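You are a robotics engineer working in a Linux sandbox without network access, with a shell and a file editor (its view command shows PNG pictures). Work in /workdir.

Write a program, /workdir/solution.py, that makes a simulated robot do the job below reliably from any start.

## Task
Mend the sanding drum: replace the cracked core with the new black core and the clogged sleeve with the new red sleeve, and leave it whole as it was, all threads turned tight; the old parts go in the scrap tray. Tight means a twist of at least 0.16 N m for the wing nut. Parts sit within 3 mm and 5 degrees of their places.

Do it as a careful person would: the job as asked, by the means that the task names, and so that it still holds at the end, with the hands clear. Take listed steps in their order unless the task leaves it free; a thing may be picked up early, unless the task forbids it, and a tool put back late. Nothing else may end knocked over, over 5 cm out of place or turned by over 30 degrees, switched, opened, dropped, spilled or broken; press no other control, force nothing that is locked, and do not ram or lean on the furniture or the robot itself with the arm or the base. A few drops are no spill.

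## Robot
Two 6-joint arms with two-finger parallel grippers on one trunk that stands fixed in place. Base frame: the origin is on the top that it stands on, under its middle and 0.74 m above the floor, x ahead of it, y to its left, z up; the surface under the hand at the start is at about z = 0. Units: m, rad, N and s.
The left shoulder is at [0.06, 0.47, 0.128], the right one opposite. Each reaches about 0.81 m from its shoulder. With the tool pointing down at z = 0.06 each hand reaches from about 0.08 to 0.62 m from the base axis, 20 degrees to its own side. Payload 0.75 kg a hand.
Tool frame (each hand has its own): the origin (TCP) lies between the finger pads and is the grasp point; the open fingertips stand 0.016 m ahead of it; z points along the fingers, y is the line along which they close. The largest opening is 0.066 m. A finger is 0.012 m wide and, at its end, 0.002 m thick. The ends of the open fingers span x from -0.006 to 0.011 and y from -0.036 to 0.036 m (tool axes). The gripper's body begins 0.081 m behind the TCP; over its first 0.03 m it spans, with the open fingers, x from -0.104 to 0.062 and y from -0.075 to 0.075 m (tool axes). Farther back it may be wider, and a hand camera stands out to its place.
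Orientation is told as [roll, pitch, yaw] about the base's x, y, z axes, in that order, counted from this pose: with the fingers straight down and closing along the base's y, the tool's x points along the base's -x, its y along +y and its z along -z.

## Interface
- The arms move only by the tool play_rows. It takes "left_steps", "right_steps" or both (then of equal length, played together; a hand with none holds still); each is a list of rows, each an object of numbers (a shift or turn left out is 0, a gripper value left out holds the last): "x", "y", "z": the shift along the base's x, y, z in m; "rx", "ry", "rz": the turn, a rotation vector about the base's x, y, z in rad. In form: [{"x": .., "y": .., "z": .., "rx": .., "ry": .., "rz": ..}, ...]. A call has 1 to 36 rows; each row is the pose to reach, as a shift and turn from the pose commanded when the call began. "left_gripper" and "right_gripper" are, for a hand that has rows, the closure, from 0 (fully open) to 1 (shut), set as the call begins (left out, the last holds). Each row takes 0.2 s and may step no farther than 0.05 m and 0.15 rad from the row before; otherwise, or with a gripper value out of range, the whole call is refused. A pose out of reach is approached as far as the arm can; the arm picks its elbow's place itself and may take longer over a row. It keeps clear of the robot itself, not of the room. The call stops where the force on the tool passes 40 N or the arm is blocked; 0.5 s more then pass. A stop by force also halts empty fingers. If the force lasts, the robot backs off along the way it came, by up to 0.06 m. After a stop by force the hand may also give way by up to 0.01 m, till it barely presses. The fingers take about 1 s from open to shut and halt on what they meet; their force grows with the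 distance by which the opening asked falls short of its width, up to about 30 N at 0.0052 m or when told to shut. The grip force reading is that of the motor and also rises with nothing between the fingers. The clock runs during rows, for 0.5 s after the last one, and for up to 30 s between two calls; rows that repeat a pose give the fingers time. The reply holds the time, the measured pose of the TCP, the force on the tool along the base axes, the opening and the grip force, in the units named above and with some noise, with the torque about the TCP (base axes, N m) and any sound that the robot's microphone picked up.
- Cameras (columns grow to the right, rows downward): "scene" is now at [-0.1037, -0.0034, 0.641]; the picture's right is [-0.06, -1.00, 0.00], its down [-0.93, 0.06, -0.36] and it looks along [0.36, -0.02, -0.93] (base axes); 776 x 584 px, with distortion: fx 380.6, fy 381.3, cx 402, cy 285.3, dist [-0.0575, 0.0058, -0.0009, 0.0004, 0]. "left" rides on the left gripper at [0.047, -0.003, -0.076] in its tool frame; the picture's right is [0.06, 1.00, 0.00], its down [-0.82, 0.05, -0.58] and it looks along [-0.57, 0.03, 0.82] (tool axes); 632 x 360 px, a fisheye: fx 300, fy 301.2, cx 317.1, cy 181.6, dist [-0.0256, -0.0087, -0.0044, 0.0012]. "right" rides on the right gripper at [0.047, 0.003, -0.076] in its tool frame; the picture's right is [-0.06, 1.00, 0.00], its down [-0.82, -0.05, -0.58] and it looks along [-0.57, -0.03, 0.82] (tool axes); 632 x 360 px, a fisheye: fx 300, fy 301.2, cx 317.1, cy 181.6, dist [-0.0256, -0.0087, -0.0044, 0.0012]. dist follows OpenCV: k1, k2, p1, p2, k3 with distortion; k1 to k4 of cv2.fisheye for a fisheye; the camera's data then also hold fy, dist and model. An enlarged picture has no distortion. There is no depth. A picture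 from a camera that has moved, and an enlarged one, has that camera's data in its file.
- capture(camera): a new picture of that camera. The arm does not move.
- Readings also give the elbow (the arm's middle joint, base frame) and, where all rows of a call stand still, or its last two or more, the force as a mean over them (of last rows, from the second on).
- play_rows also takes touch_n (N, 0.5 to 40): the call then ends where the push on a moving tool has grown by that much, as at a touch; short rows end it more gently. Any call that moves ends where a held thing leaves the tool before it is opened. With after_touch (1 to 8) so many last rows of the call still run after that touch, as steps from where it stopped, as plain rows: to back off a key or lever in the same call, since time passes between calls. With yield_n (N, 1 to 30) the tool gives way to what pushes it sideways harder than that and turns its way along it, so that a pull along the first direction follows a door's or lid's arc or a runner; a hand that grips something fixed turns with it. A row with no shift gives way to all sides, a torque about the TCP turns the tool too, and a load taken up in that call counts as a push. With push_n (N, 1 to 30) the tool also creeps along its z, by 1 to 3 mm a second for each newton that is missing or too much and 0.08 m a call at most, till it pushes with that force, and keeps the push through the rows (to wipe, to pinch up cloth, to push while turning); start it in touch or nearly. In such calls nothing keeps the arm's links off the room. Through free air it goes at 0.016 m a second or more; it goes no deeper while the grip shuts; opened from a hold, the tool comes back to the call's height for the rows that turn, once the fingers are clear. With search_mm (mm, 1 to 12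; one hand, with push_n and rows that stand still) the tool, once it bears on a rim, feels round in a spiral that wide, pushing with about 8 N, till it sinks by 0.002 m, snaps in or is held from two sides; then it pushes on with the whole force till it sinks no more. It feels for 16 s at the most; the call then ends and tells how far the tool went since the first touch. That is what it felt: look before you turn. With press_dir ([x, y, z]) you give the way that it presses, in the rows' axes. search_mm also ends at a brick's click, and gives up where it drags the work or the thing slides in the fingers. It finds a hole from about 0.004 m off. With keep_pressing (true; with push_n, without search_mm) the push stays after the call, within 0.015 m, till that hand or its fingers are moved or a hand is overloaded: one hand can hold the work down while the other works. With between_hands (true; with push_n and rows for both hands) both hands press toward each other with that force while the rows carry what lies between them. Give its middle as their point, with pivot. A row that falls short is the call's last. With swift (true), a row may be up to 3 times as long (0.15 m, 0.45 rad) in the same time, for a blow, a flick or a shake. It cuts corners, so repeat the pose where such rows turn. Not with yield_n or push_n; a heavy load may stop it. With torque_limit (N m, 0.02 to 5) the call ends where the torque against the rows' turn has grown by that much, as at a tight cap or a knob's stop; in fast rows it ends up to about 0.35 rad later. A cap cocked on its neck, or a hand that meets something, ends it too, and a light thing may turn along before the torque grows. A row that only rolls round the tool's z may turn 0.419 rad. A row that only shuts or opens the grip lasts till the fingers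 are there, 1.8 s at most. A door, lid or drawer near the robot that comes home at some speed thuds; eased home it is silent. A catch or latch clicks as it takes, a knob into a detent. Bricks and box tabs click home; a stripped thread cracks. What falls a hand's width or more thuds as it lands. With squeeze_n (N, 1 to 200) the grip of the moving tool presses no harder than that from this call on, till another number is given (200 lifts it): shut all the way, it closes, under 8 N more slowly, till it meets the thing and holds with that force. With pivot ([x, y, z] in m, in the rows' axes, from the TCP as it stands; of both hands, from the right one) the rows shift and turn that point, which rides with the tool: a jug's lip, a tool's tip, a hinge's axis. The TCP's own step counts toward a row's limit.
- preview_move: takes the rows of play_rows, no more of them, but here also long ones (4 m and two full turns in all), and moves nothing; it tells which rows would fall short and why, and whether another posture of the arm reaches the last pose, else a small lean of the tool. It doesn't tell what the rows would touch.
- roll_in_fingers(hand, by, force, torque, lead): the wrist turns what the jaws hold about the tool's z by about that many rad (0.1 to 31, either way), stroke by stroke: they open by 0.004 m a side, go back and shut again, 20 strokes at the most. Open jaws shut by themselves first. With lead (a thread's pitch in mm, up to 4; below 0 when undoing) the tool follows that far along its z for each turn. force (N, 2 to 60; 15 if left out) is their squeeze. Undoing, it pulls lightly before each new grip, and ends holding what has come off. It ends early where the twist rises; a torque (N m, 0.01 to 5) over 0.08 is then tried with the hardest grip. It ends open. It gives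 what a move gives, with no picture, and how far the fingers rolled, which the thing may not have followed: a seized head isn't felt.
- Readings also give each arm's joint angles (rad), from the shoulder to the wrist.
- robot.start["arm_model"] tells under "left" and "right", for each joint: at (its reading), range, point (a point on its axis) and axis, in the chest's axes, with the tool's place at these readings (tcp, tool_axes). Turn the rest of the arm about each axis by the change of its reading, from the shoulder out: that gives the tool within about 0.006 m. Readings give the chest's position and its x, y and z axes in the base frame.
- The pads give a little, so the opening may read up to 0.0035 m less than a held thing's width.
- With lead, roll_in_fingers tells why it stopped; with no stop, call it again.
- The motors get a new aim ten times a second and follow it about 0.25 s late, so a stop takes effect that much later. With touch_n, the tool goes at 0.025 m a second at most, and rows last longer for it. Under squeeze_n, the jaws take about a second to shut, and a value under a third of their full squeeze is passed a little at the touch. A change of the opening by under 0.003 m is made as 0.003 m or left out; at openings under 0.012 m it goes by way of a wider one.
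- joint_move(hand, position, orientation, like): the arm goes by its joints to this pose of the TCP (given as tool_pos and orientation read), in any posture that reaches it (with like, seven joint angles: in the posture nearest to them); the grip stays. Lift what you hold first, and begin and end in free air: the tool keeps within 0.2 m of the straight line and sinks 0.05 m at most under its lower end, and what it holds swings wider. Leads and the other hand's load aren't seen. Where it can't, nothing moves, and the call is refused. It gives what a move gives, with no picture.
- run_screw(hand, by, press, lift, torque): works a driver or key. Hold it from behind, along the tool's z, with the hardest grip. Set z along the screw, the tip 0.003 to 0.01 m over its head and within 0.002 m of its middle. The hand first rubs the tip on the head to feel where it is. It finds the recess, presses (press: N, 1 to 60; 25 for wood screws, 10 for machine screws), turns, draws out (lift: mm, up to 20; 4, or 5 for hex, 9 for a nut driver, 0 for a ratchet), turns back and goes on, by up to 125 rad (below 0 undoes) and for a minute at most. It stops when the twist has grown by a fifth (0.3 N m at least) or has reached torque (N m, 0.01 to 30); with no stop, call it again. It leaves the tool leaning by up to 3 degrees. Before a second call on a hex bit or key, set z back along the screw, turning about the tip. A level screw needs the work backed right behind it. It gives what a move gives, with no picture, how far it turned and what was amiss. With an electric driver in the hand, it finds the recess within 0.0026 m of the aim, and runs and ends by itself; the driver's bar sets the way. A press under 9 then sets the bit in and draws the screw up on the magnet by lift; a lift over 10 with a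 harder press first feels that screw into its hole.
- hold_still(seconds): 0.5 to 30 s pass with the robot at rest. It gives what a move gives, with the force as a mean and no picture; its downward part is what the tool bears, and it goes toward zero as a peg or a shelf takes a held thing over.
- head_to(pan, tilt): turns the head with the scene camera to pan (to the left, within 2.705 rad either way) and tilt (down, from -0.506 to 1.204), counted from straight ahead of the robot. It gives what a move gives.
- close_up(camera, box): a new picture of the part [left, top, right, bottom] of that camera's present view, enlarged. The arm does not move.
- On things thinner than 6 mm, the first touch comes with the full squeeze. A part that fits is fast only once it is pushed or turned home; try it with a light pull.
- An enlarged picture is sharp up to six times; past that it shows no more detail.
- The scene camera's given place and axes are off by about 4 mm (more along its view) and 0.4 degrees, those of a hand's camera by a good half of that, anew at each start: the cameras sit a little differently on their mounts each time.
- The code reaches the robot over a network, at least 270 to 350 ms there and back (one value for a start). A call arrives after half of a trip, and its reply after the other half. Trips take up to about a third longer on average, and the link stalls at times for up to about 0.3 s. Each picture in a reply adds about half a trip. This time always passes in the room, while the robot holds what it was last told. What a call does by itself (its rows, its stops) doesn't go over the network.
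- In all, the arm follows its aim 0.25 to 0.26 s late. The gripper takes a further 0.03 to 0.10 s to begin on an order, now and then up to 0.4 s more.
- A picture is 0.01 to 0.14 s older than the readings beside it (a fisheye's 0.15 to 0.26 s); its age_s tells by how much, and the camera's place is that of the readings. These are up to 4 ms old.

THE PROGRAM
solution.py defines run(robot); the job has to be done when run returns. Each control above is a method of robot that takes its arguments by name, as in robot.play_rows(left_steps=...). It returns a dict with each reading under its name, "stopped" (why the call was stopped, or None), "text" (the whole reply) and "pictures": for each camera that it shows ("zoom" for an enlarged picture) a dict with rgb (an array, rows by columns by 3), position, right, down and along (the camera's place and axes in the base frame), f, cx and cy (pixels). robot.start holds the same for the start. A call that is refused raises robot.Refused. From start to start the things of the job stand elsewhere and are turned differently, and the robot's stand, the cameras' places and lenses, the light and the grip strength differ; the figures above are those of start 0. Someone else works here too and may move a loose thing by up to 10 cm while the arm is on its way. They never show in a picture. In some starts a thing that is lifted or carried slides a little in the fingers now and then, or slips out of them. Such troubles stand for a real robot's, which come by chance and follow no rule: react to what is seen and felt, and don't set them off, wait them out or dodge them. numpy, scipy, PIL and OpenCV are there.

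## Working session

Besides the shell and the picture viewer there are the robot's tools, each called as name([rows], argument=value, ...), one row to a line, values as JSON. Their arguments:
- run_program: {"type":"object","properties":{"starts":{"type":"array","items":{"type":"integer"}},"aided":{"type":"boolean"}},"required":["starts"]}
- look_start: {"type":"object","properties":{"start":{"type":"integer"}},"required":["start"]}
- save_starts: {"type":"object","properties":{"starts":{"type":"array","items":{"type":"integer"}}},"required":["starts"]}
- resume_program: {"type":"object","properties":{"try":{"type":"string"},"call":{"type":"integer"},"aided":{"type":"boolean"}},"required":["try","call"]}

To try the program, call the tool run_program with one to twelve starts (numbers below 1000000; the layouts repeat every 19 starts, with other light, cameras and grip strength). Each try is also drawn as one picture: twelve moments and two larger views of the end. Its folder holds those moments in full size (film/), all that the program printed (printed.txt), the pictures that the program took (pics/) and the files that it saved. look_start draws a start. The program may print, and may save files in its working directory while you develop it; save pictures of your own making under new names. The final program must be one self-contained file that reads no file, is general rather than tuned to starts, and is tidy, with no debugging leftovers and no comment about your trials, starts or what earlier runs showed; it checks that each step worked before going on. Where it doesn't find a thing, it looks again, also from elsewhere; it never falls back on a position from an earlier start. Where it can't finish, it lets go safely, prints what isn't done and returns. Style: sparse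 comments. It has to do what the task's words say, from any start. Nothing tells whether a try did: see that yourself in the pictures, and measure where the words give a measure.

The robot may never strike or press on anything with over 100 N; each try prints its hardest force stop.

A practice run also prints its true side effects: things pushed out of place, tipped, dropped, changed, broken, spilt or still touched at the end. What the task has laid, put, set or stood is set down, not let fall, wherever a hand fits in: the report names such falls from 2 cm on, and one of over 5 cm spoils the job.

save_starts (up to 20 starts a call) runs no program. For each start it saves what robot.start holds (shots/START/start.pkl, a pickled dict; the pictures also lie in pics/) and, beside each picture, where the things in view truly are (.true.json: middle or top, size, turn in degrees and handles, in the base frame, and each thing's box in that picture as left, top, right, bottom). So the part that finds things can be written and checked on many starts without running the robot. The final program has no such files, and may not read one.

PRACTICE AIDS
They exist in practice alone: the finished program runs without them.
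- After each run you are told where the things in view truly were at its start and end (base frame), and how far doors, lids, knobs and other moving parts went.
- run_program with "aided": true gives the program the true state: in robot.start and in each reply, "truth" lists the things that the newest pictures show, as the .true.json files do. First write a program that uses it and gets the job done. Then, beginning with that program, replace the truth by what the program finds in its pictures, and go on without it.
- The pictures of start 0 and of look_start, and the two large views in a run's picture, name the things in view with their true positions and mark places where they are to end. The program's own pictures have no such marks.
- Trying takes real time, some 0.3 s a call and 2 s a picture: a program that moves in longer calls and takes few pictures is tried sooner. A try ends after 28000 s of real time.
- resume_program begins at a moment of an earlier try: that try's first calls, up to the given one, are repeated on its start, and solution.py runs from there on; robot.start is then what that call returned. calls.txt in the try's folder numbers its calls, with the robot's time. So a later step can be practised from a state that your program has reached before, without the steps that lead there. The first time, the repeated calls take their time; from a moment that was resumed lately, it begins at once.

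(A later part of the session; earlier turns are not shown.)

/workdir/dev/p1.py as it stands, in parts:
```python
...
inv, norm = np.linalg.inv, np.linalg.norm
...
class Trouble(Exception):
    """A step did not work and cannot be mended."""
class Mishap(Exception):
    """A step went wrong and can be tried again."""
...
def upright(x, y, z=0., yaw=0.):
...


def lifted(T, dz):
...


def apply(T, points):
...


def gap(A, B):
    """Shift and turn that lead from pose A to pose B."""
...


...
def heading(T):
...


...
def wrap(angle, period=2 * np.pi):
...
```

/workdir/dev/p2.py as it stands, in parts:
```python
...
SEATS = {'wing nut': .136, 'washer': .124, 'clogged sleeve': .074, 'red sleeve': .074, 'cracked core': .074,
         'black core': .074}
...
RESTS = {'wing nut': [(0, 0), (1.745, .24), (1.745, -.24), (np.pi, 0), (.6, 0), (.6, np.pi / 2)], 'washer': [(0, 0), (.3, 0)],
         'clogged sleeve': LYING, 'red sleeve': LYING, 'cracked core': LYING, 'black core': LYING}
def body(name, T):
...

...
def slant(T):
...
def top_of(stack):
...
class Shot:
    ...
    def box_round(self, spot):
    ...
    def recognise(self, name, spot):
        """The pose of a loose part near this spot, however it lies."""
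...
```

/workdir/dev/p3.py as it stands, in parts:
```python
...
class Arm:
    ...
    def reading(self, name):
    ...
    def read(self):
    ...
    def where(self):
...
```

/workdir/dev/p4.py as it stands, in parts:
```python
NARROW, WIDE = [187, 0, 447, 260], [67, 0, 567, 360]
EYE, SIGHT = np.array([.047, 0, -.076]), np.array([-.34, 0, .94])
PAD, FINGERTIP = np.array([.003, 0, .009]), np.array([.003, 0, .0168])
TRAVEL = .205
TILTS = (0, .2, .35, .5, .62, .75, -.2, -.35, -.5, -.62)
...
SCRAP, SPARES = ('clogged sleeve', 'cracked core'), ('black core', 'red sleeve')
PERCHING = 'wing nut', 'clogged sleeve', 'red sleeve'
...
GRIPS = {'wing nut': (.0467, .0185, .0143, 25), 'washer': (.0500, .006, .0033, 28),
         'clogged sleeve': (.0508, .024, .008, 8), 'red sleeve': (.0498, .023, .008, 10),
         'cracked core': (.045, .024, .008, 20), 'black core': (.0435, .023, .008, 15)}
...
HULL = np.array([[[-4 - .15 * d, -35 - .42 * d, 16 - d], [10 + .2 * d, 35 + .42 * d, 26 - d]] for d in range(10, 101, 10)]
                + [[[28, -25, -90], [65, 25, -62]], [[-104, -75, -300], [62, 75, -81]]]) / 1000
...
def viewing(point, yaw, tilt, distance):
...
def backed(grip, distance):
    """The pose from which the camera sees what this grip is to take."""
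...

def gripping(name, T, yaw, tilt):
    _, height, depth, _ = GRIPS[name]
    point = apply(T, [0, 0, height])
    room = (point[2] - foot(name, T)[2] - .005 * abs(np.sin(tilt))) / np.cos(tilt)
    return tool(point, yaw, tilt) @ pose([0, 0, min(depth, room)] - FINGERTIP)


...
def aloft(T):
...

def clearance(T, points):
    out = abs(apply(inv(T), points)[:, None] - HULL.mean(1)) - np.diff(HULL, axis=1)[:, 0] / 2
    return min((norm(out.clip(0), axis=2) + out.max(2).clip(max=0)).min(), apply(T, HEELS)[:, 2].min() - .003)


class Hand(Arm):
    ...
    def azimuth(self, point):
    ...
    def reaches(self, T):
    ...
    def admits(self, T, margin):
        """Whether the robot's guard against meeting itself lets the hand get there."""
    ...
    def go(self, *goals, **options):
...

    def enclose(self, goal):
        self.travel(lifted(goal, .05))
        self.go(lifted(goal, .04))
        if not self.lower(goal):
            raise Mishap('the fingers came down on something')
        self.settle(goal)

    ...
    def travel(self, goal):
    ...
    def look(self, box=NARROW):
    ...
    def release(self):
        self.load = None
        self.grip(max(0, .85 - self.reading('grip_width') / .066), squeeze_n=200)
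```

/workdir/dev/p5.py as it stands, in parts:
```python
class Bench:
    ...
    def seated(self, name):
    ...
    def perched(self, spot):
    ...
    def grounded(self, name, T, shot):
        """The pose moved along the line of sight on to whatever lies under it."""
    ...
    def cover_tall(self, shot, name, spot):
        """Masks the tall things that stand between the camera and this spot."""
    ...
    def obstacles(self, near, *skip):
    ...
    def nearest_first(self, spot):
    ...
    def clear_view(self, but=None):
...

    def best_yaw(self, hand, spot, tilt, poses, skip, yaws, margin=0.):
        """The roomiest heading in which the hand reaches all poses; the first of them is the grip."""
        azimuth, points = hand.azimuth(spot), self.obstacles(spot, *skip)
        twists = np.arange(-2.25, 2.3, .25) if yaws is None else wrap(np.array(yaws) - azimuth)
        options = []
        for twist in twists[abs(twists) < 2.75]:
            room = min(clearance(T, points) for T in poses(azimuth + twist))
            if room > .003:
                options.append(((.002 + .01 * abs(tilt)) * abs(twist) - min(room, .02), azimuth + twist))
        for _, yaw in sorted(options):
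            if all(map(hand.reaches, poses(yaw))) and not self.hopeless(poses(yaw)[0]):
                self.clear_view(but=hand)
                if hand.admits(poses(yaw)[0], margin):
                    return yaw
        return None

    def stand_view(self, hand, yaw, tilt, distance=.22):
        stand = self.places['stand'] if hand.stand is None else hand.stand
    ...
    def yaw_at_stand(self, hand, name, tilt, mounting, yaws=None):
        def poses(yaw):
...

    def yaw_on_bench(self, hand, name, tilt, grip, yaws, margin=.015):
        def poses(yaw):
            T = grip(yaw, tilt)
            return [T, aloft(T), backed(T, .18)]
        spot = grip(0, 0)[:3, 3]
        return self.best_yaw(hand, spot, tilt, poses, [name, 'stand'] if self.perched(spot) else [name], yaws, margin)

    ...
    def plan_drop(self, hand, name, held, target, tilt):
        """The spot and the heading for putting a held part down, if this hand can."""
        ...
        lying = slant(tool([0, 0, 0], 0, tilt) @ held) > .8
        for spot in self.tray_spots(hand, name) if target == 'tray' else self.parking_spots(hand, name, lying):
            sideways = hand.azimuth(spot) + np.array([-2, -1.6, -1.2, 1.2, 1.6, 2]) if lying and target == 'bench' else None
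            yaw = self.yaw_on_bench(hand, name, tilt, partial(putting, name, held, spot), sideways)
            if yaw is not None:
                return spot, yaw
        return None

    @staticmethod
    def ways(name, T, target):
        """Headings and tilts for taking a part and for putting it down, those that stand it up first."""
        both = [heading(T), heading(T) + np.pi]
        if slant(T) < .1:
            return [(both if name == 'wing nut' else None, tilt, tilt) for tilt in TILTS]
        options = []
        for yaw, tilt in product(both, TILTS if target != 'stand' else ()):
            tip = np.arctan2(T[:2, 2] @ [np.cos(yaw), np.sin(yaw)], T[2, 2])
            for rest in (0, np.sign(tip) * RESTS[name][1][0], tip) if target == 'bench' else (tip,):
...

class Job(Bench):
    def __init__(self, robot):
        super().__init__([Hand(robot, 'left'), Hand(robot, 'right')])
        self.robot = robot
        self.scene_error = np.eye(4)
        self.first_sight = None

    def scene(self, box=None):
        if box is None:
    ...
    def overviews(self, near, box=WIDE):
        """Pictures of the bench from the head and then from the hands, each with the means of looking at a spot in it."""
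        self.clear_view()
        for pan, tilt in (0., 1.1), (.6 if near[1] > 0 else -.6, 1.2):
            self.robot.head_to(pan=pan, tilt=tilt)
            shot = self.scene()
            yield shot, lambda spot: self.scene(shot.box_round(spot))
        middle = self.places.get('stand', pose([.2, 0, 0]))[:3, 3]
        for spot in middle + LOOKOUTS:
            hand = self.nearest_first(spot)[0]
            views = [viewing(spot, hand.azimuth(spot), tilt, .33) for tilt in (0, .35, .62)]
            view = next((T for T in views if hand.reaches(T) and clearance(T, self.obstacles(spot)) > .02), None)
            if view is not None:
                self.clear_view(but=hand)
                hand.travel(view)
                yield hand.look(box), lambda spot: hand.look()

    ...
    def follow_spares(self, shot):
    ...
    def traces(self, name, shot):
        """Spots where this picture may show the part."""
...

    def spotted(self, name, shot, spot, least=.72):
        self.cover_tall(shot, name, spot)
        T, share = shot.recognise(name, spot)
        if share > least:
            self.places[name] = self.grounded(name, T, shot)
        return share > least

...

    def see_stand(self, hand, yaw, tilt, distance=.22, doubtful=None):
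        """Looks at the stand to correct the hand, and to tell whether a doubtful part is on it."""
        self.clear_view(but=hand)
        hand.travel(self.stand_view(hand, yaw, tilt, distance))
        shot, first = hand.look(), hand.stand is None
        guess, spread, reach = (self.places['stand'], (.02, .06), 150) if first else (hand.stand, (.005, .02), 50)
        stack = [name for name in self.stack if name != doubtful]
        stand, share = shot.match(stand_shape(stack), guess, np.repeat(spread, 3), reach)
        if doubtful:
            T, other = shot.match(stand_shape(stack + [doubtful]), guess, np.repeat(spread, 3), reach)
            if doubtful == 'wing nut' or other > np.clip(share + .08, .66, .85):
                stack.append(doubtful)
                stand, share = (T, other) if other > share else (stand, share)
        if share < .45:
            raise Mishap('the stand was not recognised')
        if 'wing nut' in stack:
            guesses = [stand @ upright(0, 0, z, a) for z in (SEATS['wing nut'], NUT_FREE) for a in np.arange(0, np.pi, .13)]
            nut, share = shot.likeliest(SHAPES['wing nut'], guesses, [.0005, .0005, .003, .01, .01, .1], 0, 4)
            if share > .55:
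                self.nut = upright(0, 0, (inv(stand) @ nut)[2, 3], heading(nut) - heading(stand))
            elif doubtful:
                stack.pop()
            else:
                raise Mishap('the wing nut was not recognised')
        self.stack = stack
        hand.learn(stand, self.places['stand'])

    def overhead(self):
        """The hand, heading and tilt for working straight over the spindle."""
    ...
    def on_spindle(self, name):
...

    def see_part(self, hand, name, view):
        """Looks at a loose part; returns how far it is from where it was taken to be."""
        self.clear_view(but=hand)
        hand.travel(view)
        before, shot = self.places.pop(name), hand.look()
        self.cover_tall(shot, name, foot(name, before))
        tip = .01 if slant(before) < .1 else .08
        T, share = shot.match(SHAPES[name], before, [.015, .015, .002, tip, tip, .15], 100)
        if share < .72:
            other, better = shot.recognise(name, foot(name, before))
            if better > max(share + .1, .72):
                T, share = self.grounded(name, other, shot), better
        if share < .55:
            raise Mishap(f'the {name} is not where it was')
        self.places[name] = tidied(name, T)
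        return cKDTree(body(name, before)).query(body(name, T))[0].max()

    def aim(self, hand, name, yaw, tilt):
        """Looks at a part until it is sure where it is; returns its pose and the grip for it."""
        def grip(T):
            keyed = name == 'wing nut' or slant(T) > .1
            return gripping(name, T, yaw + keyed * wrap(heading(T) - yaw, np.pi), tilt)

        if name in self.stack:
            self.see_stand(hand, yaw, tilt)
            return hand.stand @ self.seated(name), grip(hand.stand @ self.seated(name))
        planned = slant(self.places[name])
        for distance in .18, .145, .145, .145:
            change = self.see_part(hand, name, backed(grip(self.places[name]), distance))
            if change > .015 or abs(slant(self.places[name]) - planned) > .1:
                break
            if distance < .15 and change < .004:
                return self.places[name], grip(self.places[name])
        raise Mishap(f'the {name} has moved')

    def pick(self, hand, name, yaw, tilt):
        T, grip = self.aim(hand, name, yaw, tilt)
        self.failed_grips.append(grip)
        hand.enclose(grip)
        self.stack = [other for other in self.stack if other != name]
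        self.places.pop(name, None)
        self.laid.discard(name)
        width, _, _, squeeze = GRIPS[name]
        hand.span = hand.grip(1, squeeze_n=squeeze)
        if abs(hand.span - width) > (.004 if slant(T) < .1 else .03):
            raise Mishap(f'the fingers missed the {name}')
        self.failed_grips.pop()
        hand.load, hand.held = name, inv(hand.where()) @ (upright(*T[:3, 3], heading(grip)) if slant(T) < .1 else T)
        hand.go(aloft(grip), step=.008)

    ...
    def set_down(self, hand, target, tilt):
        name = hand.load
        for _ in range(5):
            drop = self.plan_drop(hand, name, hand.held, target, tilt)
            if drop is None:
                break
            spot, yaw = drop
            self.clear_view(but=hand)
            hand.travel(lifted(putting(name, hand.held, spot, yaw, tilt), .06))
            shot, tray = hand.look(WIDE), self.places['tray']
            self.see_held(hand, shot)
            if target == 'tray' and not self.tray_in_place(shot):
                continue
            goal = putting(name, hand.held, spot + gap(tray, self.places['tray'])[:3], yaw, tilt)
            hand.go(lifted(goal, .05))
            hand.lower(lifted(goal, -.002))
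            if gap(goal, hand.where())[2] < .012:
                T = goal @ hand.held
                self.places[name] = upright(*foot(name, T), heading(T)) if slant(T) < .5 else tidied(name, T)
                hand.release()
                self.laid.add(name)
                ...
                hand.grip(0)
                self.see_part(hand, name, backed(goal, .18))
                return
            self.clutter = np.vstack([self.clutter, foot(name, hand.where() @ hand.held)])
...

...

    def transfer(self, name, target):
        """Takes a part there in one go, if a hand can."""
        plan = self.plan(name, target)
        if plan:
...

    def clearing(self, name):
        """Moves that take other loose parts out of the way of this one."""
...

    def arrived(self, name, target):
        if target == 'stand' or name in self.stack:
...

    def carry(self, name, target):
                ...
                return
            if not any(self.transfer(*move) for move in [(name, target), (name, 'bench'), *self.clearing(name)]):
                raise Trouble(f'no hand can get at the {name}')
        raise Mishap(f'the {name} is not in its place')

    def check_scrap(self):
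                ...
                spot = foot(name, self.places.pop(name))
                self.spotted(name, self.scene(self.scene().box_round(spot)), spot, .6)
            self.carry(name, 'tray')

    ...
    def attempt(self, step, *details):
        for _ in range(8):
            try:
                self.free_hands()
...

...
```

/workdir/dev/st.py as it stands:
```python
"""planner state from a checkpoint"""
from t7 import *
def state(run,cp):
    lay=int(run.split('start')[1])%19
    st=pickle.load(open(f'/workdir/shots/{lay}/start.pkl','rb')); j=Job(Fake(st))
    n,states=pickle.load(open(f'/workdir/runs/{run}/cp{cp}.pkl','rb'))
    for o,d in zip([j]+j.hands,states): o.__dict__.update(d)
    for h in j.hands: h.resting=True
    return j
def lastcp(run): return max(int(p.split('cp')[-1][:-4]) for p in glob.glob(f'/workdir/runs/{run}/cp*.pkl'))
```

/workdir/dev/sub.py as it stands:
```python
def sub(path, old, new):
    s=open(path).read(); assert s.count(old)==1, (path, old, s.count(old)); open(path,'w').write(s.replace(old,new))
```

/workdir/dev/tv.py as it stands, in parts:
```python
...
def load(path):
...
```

```bash
cd /workdir/dev; cp p4.py old/p4_033.py; cp p5.py old/p5_033.py; python3 - <<'E'
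from sub import sub
sub('p4.py', """def gripping(name, T, yaw, tilt):
    _, height, depth, _ = GRIPS[name]
""", """def keyed(name, T):
    return name == 'wing nut' or slant(T) > .1


def crosswise(name, T, yaw):
    \"\"\"Whether this heading takes the nut by its hub, or a lying part by its ends.\"\"\"
    return keyed(name, T) and abs(wrap(yaw - heading(T), np.pi)) > .7


def opening(name, T, yaw):
    return .04 if name == 'wing nut' and crosswise(name, T, yaw) else OPEN


def gripping(name, T, yaw, tilt):
    _, height, depth, _ = GRIPS[name]
    if crosswise(name, T, yaw):
        height, depth = (.008, .005) if name == 'wing nut' else (height, .023)
""")
sub('p4.py', "TRAVEL = .205", "OPEN, TRAVEL = .066, .205")
sub('p4.py', """def clearance(T, points):
    out = abs(apply(inv(T), points)[:, None] - HULL.mean(1)) - np.diff(HULL, axis=1)[:, 0] / 2
""", """def clearance(T, points, width=OPEN):
    out = abs(apply(inv(T), points)[:, None] - HULL.mean(1)) - np.diff(HULL, axis=1)[:, 0] / 2
    out[:, :-2, 1] += (OPEN - width) / 2
""")
sub('p4.py', """    def enclose(self, goal):
        self.travel(lifted(goal, .05))
        self.go(lifted(goal, .04))
""", """    def enclose(self, goal, width=OPEN):
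        self.travel(lifted(goal, .05))
        self.go(lifted(goal, .04), grip=1 - width / OPEN)
""")
sub('p4.py', ".85 - self.reading('grip_width') / .066)", ".85 - self.reading('grip_width') / OPEN)")
sub('p5.py', "def best_yaw(self, hand, spot, tilt, poses, skip, yaws, margin=0.):", "def best_yaw(self, hand, spot, tilt, poses, skip, yaws, margin=0., width=OPEN):")
sub('p5.py', """            room = min(clearance(T, points) for T in poses(azimuth + twist))
""", """            grip, *others = poses(azimuth + twist)
            room = min(clearance(grip, points, width), *(clearance(T, points) for T in others))
""")
sub('p5.py', "def yaw_on_bench(self, hand, name, tilt, grip, yaws, margin=.015):", "def yaw_on_bench(self, hand, name, tilt, grip, yaws, margin=.015, width=OPEN):")
sub('p5.py', """        return self.best_yaw(hand, spot, tilt, poses, [name, 'stand'] if self.perched(spot) else [name], yaws, margin)""",
"""        skip = [name, 'stand'] if self.perched(spot) else [name]
        return self.best_yaw(hand, spot, tilt, poses, skip, yaws, margin, width)""")
s=open('p5.py').read()
a=s.index("    @staticmethod\n    def ways("); b=s.index("class Job(")
s=s[:a]+'''    def ways(self, name, T, target):
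        """Headings and tilts for taking a part and for putting it down, those that stand it up first."""
        both = heading(T) + np.array([0, np.pi])
        options = []
        if slant(T) < .1:
            options = [(i, both if keyed(name, T) else None, tilt, tilt) for i, tilt in enumerate(TILTS)]
        for yaw, tilt in product(both, TILTS if slant(T) >= .1 and target != 'stand' else ()):
            tip = np.arctan2(T[:2, 2] @ [np.cos(yaw), np.sin(yaw)], T[2, 2])
            for rest in (0, np.sign(tip) * RESTS[name][1][0], tip) if target == 'bench' else (tip,):
                end = np.clip(tilt + tip - rest, -.75, .88)
                miss = abs(tilt + tip - rest - end)
                if miss < .42:
                    options.append((abs(rest) + miss + .2 * abs(tilt) + .1 * abs(end), [yaw], tilt, end))
        options = [option[1:] for option in sorted(options, key=lambda option: option[0])]
        if target == 'bench' and keyed(name, T) and name not in self.stack:
            angles = (1.57, 1.05, 2.1) if name == 'wing nut' else (1.57,)
            options += [(both + angle, tilt, tilt) for tilt, angle in product(TILTS, angles)]
        return options

    def plan(self, name, target):
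        """Hand, heading and tilt for taking a part, and the tilt for putting it down."""
        T = self.places['stand'] @ self.seated(name) if name in self.stack else self.places[name]
        for margin, (yaws, tilt, end), hand in product((.015, 0), self.ways(name, T, target), self.nearest_first(T[:3, 3])):
            if name in self.stack:
                yaw = self.yaw_at_stand(hand, name, tilt, False, yaws)
            else:
                width = OPEN if yaws is None else opening(name, T, yaws[0])
                yaw = self.yaw_on_bench(hand, name, tilt, partial(gripping, name, T), yaws, margin, width)
            if yaw is not None and self.plan_drop(hand, name, inv(gripping(name, T, yaw, tilt)) @ T, target, end):
                return hand, yaw, tilt, end
        return None

    def moves(self, name, target):
        """The move that is wanted, then those that may open the way for it."""
        def near(T, distance):
            return [other for other, place in self.places.items()
                    if other in GRIPS and other != name and norm(gap(T, place)[:2]) < distance]
        crowding = near(self.places['tray'], .03) if target == 'tray' else []
        return [(name, target), *[(other, 'tray' if other in SCRAP else 'bench') for other in crowding], (name, 'bench'),
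                *[(other, 'bench') for other in near(self.places.get(name, self.places['stand']), .09)]]

    def vantage(self, spot, distance):
        """Brings a hand to where its camera has a free view of the spot; returns that hand."""
        points = self.obstacles(spot)
        tall = cKDTree(points[(points[:, 2] > spot[2] + .06) | (points[:, 2] < 0)])
        for twist, tilt, hand in product((0, 1, -1, 2, -2), (0, .35, .62), self.nearest_first(spot)):
            view = viewing(spot, hand.azimuth(spot) + twist, tilt, distance)
            sight = np.linspace(apply(view, EYE), spot, 20)
            if tall.query(sight)[0].min() > .02 and hand.reaches(view) and clearance(view, points) > .015:
                self.clear_view(but=hand)
                hand.travel(view)
                return hand
        return None


'''+s[b:]
a=s.index("            hand = self.nearest_first(spot)[0]\n            views = [viewing"); b=s.index("                yield hand.look(box)")
s=s[:a]+"            hand = self.vantage(spot, .33)\n            if hand:\n"+s[b:]
a=s.index("    def spotted(self"); b=s.index("    def see_stand(")
s=s[:a]+'''    def spotted(self, name, shot, spot):
        self.cover_tall(shot, name, spot)
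        T, share = shot.recognise(name, spot)
        if share > .6:
            self.places[name] = self.grounded(name, T, shot)
        return share > .6

    def confirmed(self, name):
        """Takes a closer look at what seems to be the part."""
        hand = self.vantage(body(name, self.places[name]).mean(0), .18)
        with suppress(Mishap):
            if hand:
                self.see_part(hand, name, .75)
        return name in self.places

    def on_stand(self, name):
        """Whether a part that slipped has come down on the spindle or on top of the stack."""
        hand, *view = self.overhead()
        if name in PERCHING:
            self.clear_view(but=hand)
            hand.travel(self.stand_view(hand, *view))
            if self.spotted(name, hand.look(), apply(hand.stand, [0, 0, top_of(self.stack) - .005])):
                miss = inv(hand.stand) @ self.places[name]
                if norm(miss[:2, 3]) < .004 and miss[2, 3] < SEATS[name] + .025:
                    del self.places[name]
                elif self.confirmed(name):
                    return True
        return self.on_spindle(name)

    def search(self, name):
        """Finds a part that has gone astray, on the stand or on the bench."""
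        near = min(self.hands, key=lambda hand: hand.resting).where()[:3, 3]
        if name not in self.laid and self.on_stand(name):
            return
        for shot, look_at in self.overviews(near, NARROW):
            self.follow_spares(shot)
            for spot in sorted(self.traces(name, shot), key=lambda spot: norm(spot - near)):
                if self.spotted(name, look_at(spot), spot) and self.confirmed(name):
                    return
        raise Trouble(f'the {name} was not found')

'''+s[b:]
a=s.index("    def clearing(self"); b=s.index("    def arrived(")
s=s[:a]+s[b:]
open('p5.py','w').write(s)
sub('p5.py', "for move in [(name, target), (name, 'bench'), *self.clearing(name)]):", "for move in self.moves(name, target)):")
sub('p5.py', """        for _ in range(5):
            if name not in self.stack and name not in self.places:""", """        for _ in range(8):
            if name not in self.stack and name not in self.places:""")
sub('p5.py', "        raise Mishap(f'the {name} is not in its place')", "        raise Trouble(f'the {name} could not be brought to its place')")
sub('p5.py', "self.spotted(name, self.scene(self.scene().box_round(spot)), spot, .6)", "self.spotted(name, self.scene(self.scene().box_round(spot)), spot)")
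sub('p5.py', """    def see_part(self, hand, name, view):
        \"\"\"Looks at a loose part; returns how far it is from where it was taken to be.\"\"\"
        self.clear_view(but=hand)
        hand.travel(view)
""", """    def see_part(self, hand, name, least=.55):
        \"\"\"Looks at a loose part; returns how far it is from where it was taken to be.\"\"\"
""")
sub('p5.py', """        if share < .72:
            other, better""", """        if share < .8:
            other, better""")
sub('p5.py', "        if share < .55:\n            raise Mishap(f'the {name} is not where it was')", "        if share < least:\n            raise Mishap(f'the {name} is not where it was')")
sub('p5.py', """        def grip(T):
            keyed = name == 'wing nut' or slant(T) > .1
            return gripping(name, T, yaw + keyed * wrap(heading(T) - yaw, np.pi), tilt)

        if name in self.stack:
""", """        def grip(T):
            return gripping(name, T, yaw + keyed(name, T) * wrap(heading(T) - heading(planned), np.pi), tilt)

        planned = self.places['stand'] @ self.seated(name) if name in self.stack else self.places[name]
        if name in self.stack:
""")
sub('p5.py', """        planned = slant(self.places[name])
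        for distance in .18, .145, .145, .145:
            change = self.see_part(hand, name, backed(grip(self.places[name]), distance))
            if change > .015 or abs(slant(self.places[name]) - planned) > .1:
""", """        self.clear_view(but=hand)
        for distance in .18, .145, .145, .145:
            hand.travel(backed(grip(self.places[name]), distance))
            change = self.see_part(hand, name)
            if change > .015 or abs(slant(self.places[name]) - slant(planned)) > .1:
""")
sub('p5.py', """        hand.enclose(grip)
        self.stack""", """        hand.enclose(grip, opening(name, T, heading(grip)))
        self.stack""")
sub('p5.py', """        if abs(hand.span - width) > (.004 if slant(T) < .1 else .03):
            raise Mishap(f'the fingers missed the {name}')
        self.failed_grips.pop()
        hand.load, hand.held = name, inv(hand.where()) @ (upright(*T[:3, 3], heading(grip)) if slant(T) < .1 else T)
""", """        square = slant(T) < .1 and not crosswise(name, T, heading(grip))
        if abs(hand.span - width) > .004 and (square or hand.span < .008):
            raise Mishap(f'the fingers missed the {name}')
        self.failed_grips.pop()
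        hand.load, hand.held = name, inv(hand.where()) @ (upright(*T[:3, 3], heading(grip)) if square else T)
""")
sub('p5.py', """                self.see_part(hand, name, backed(goal, .18))
""", """                hand.travel(backed(goal, .18))
                self.see_part(hand, name)
""")
sub('p5.py', """            yield shot, lambda spot: self.scene(shot.box_round(spot))
""", """            yield shot, lambda spot: self.scene(shot.box_round(spot))
""")
E
cat > t24.py <<'E'
from st import *
for run,name in (('033_start77','wing nut'),('033_start64','wing nut'),('033_start80','wing nut'),('033_start76','wing nut'),('033_start63','black core')):
    j=state(run,lastcp(run)); j.places,=pickle.load(open(f'/tmp/pl_{run}.pkl','rb')); T=j.places[name]
    for target in 'stand','bench':
        t0=time.time(); p=j.plan(name,target); print(run,target,p and (p[0].side,'rel %.2f tw %.2f'%(wrap(p[1]-heading(T)),wrap(p[1]-p[0].azimuth(T[:3,3]))),p[2:]),'%.1fs'%(time.time()-t0))
E
python3 t24.py
```

```text
033_start77 stand None 2.5s
033_start77 bench ('left', 'rel -2.09 tw 0.87', (0.62, 0.62)) 3.4s
033_start64 stand None 2.6s
033_start64 bench ('left', 'rel 1.57 tw -0.38', (0.2, 0.2)) 2.1s
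033_start80 stand None 2.6s
033_start80 bench None 10.1s
033_start76 stand None 0.0s
033_start76 bench ('right', 'rel -2.09 tw -2.71', (0.2, 0.2)) 5.5s
033_start63 stand None 0.0s
033_start63 bench None 12.9s
```

```bash
cd /workdir/dev; cat > t25.py <<'E'
from st import *
for run,name in (('033_start80','wing nut'),('033_start63','black core'),('033_start77','wing nut')):
    j=state(run,lastcp(run)); j.places,=pickle.load(open(f'/tmp/pl_{run}.pkl','rb')); T=j.places[name]
    pts=j.obstacles(T[:3,3],name); print(run)
    for hand in j.nearest_first(T[:3,3]):
      for ang in ((1.57,1.05,2.1) if name=='wing nut' else (1.57,)):
       for yaw in (heading(T)+ang,heading(T)+np.pi+ang):
        line='  %s tw %.2f: '%(hand.side[0],wrap(yaw-hand.azimuth(T[:3,3]))); best=-1
        for tilt in (-.62,-.35,0,.35,.5,.62,.75):
            G=gripping(name,T,yaw,tilt); P=[G,aloft(G),backed(G,.18)]; c=[clearance(G,pts,opening(name,T,yaw))]+[clearance(X,pts) for X in P[1:]]
            loc=apply(inv(G),pts); 
            line+=' %.2f:'%tilt+'/'.join('%d'%(1000*min(x,.05)) for x in c)+''.join('R' if hand.reaches(X) else '-' for X in P)
            if all(map(hand.reaches,P)): best=max(best,min(c))
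        if best>-.012: print(line)
j=state('033_start63',lastcp('033_start63')); c=j.clutter; m=(abs(c[:,1]+.04)<.1)&(c[:,0]>.3)&(c[:,0]<.56); print((c[m][np.argsort(c[m][:,0])][::12]*1000).round()[:14].tolist())
E
python3 t25.py
```

```text
033_start80
  l tw 1.86:  -0.62:-24/50/-10RRR -0.35:-3/50/25RRR 0.00:-27/50/-2RRR 0.35:-46/50/-4RRR 0.50:-48/50/-33RRR 0.62:-48/48/-51RRR 0.75:-48/19/-68RRR
  l tw -1.29:  -0.62:-44/2/-61RRR -0.35:-48/50/-2RRR 0.00:-34/50/30RRR 0.35:-15/50/37RRR 0.50:-3/50/15RRR 0.62:-3/50/-2RRR 0.75:-9/50/-30RRR
  l tw -1.81:  -0.62:-24/12/-7RRR -0.35:-28/37/-4RRR 0.00:-28/47/5RRR 0.35:-22/49/43RRR 0.50:-16/49/20RRR 0.62:-10/50/-9RRR 0.75:-22/49/-47RRR
  l tw 2.39:  -0.62:-3/50/20RRR -0.35:2/50/50RRR 0.00:-9/50/11RRR 0.35:-46/50/-4RRR 0.50:-64/50/-4RRR 0.62:-67/39/-4RRR 0.75:-68/30/-4R-R
  l tw -0.76:  -0.62:-67/27/-4RRR -0.35:-67/40/3RRR 0.00:-35/50/30RRR 0.35:-9/50/50RRR 0.50:2/50/42RRR 0.62:1/50/29RRR 0.75:2/50/7RRR
033_start63
  r tw -0.16:  -0.62:-59/-61/-68--- -0.35:-74/-42/-74--- 0.00:-51/-13/-12R-R 0.35:-17/21/6RRR 0.50:-4/39/4RRR 0.62:2/49/4RRR 0.75:-7/48/4RRR
033_start77
  l tw 1.39:  -0.62:-65/37/-4RRR -0.35:-67/50/0RRR 0.00:-41/50/30RRR 0.35:-10/50/-6RRR 0.50:-15/48/-51RRR 0.62:-24/26/-64RRR 0.75:-43/0/-69RRR
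  l tw -2.27:  -0.62:16/26/21RRR -0.35:16/29/24RRR 0.00:-17/50/7RRR 0.35:-49/50/-4RRR 0.50:-56/50/-4RRR 0.62:-60/50/-26R-R 0.75:-63/48/-51R--
  l tw 0.87:  -0.62:-61/33/-39R-R -0.35:-58/50/-1RRR 0.00:-43/50/30RRR 0.35:-11/50/25RRR 0.50:2/38/23RRR 0.62:14/30/21RRR 0.75:16/29/21RRR
[[468.0, -140.0, 24.0], [468.0, -110.0, 24.0], [468.0, -80.0, 24.0], [468.0, -50.0, 104.0], [470.0, -22.0, 156.0], [470.0, 8.0, 192.0], [480.0, -112.0, 44.0], [485.0, 25.0, 300.0], [493.0, -52.0, 128.0], [493.0, 43.0, 120.0], [495.0, -40.0, 184.0], [498.0, -30.0, 200.0], [510.0, -132.0, 92.0], [510.0, -30.0, 220.0]]
```

View /workdir/runs/033_start63/film.png

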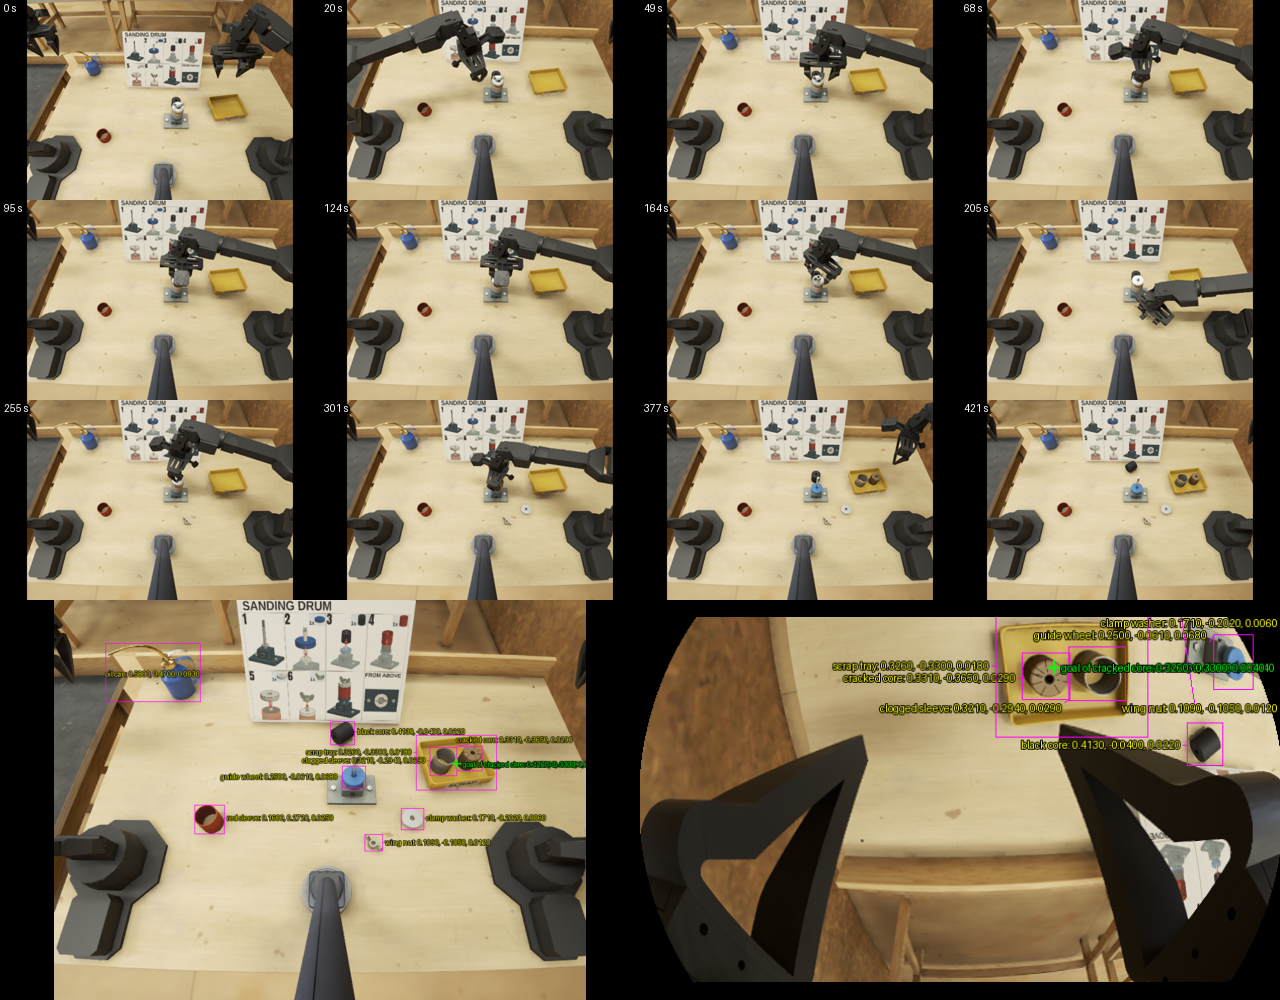

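```bash
cd /workdir/dev; python3 - <<'E'
from sub import sub
sub('p4.py', "OPEN, TRAVEL = .066, .205", "OPEN, TRAVEL = .066, .205\nROOMY, TIGHT = .003, -.002")
sub('p5.py', "skip, yaws, margin=0., width=OPEN):", "skip, yaws, margin=ROOMY, width=OPEN):")
sub('p5.py', "            if room > .003:", "            if room > margin:")
sub('p5.py', "hand.admits(poses(yaw)[0], margin)", "hand.admits(poses(yaw)[0], 3 * (margin - TIGHT))")
sub('p5.py', "grip, yaws, margin=.015, width=OPEN):", "grip, yaws, margin=ROOMY, width=OPEN):")
sub('p5.py', "    def plan(self, name, target):", "    def plan(self, name, target, margin):")
sub('p5.py', "for margin, (yaws, tilt, end), hand in product((.015, 0), self.ways(name, T, target), self.nearest_first(T[:3, 3])):", "for (yaws, tilt, end), hand in product(self.ways(name, T, target), self.nearest_first(T[:3, 3])):")
sub('p5.py', """    def transfer(self, name, target):
        \"\"\"Takes a part there in one go, if a hand can.\"\"\"
        plan = self.plan(name, target)""", """    def transfer(self, name, target, margin):
        \"\"\"Takes a part there in one go, if a hand can.\"\"\"
        plan = self.plan(name, target, margin)""")
sub('p5.py', "self.transfer(*move) for move in self.moves(name, target)):", "self.transfer(*move, margin) for margin in (ROOMY, TIGHT) for move in self.moves(name, target)):")
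sub('t7.py', "j.plan(name,target)", "j.plan(name,target,ROOMY)")
sub('t24.py', "for target in 'stand','bench':", "for margin,target in product((ROOMY,TIGHT),('stand','bench')):")
sub('t24.py', "j.plan(name,target)", "j.plan(name,target,margin)")
E
python3 t24.py; ls ../runs/033_start{77,80,76,63,78,79,73}/cp*.pkl | sed 's/.*033_//' | tr '\n' ' '
```

```text
033_start77 stand None 1.3s
033_start77 bench ('left', 'rel -2.09 tw 0.87', (0.62, 0.62)) 3.5s
033_start77 stand None 1.2s
033_start77 bench ('left', 'rel -2.09 tw 0.87', (0.5, 0.5)) 2.8s
033_start64 stand None 1.3s
033_start64 bench ('left', 'rel 1.57 tw -0.38', (0.2, 0.2)) 2.0s
033_start64 stand ('left', 'rel -3.14 tw 1.20', (0.2, 0.2)) 0.3s
033_start64 bench ('left', 'rel -3.14 tw 1.20', (0.2, 0.2)) 0.4s
033_start80 stand None 1.2s
033_start80 bench None 5.6s
033_start80 stand None 1.3s
033_start80 bench ('left', 'rel -1.04 tw -0.76', (0.5, 0.5)) 3.1s
033_start76 stand None 0.0s
033_start76 bench ('right', 'rel -2.09 tw -2.71', (0.2, 0.2)) 5.6s
033_start76 stand None 0.0s
033_start76 bench ('right', 'rel 1.57 tw 0.96', (0, 0)) 5.0s
033_start63 stand None 0.0s
033_start63 bench None 6.5s
033_start63 stand None 0.0s
033_start63 bench ('left', 'rel -3.14 tw 0.08', (0.75, np.float64(-0.75))) 0.5s
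start63/cp111.pkl start63/cp140.pkl start63/cp166.pkl start63/cp192.pkl start63/cp2.pkl start63/cp214.pkl start63/cp27.pkl start63/cp6.pkl start63/cp70.pkl start63/cp96.pkl start73/cp125.pkl start73/cp162.pkl start73/cp184.pkl start73/cp196.pkl start73/cp2.pkl start73/cp228.pkl start73/cp266.pkl start73/cp28.pkl start73/cp287.pkl start73/cp6.pkl start73/cp70.pkl start73/cp98.pkl start76/cp125.pkl start76/cp151.pkl start76/cp177.pkl start76/cp2.pkl start76/cp213.pkl start76/cp230.pkl start76/cp25.pkl start76/cp268.pkl start76/cp291.pkl start76/cp293.pkl start76/cp310.pkl start76/cp6.pkl start76/cp68.pkl start76/cp97.pkl start77/cp123.pkl start77/cp145.pkl start77/cp192.pkl start77/cp2.pkl start77/cp227.pkl start77/cp264.pkl start77/cp28.pkl start77/cp295.pkl start77/cp314.pkl start77/cp327.pkl start77/cp362.pkl start77/cp6.pkl start77/cp73.pkl start77/cp89.pkl start77/cp97.pkl start78/cp1054.pkl start78/cp114.pkl start78/cp135.pkl start78/cp1373.pkl start78/cp158.pkl start78/cp1691.pkl start78/cp2.pkl start78/cp201.pkl start78/cp2010.pkl start78/cp28.pkl start78/cp379.pkl start78/cp6.pkl start78/cp690.pkl start78/cp72.pkl start78/cp746.pkl start78/cp98.pkl start79/cp146.pkl start79/cp172.pkl start79/cp2.pkl start79/cp204.pkl start79/cp225.pkl start79/cp260.pkl start79/cp268.pkl start79/cp28.pkl start79/cp306.pkl start79/cp336.pkl start79/cp355.pkl start79/cp390.pkl start79/cp6.pkl start79/cp74.pkl start79/cp90.pkl start80/cp116.pkl start80/cp122.pkl start80/cp153.pkl start80/cp188.pkl start80/cp2.pkl start80/cp206.pkl start80/cp249.pkl start80/cp28.pkl start80/cp285.pkl start80/cp317.pkl start80/cp344.pkl start80/cp362.pkl start80/cp6.pkl start80/cp73.pkl start80/cp99.pkl 
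```

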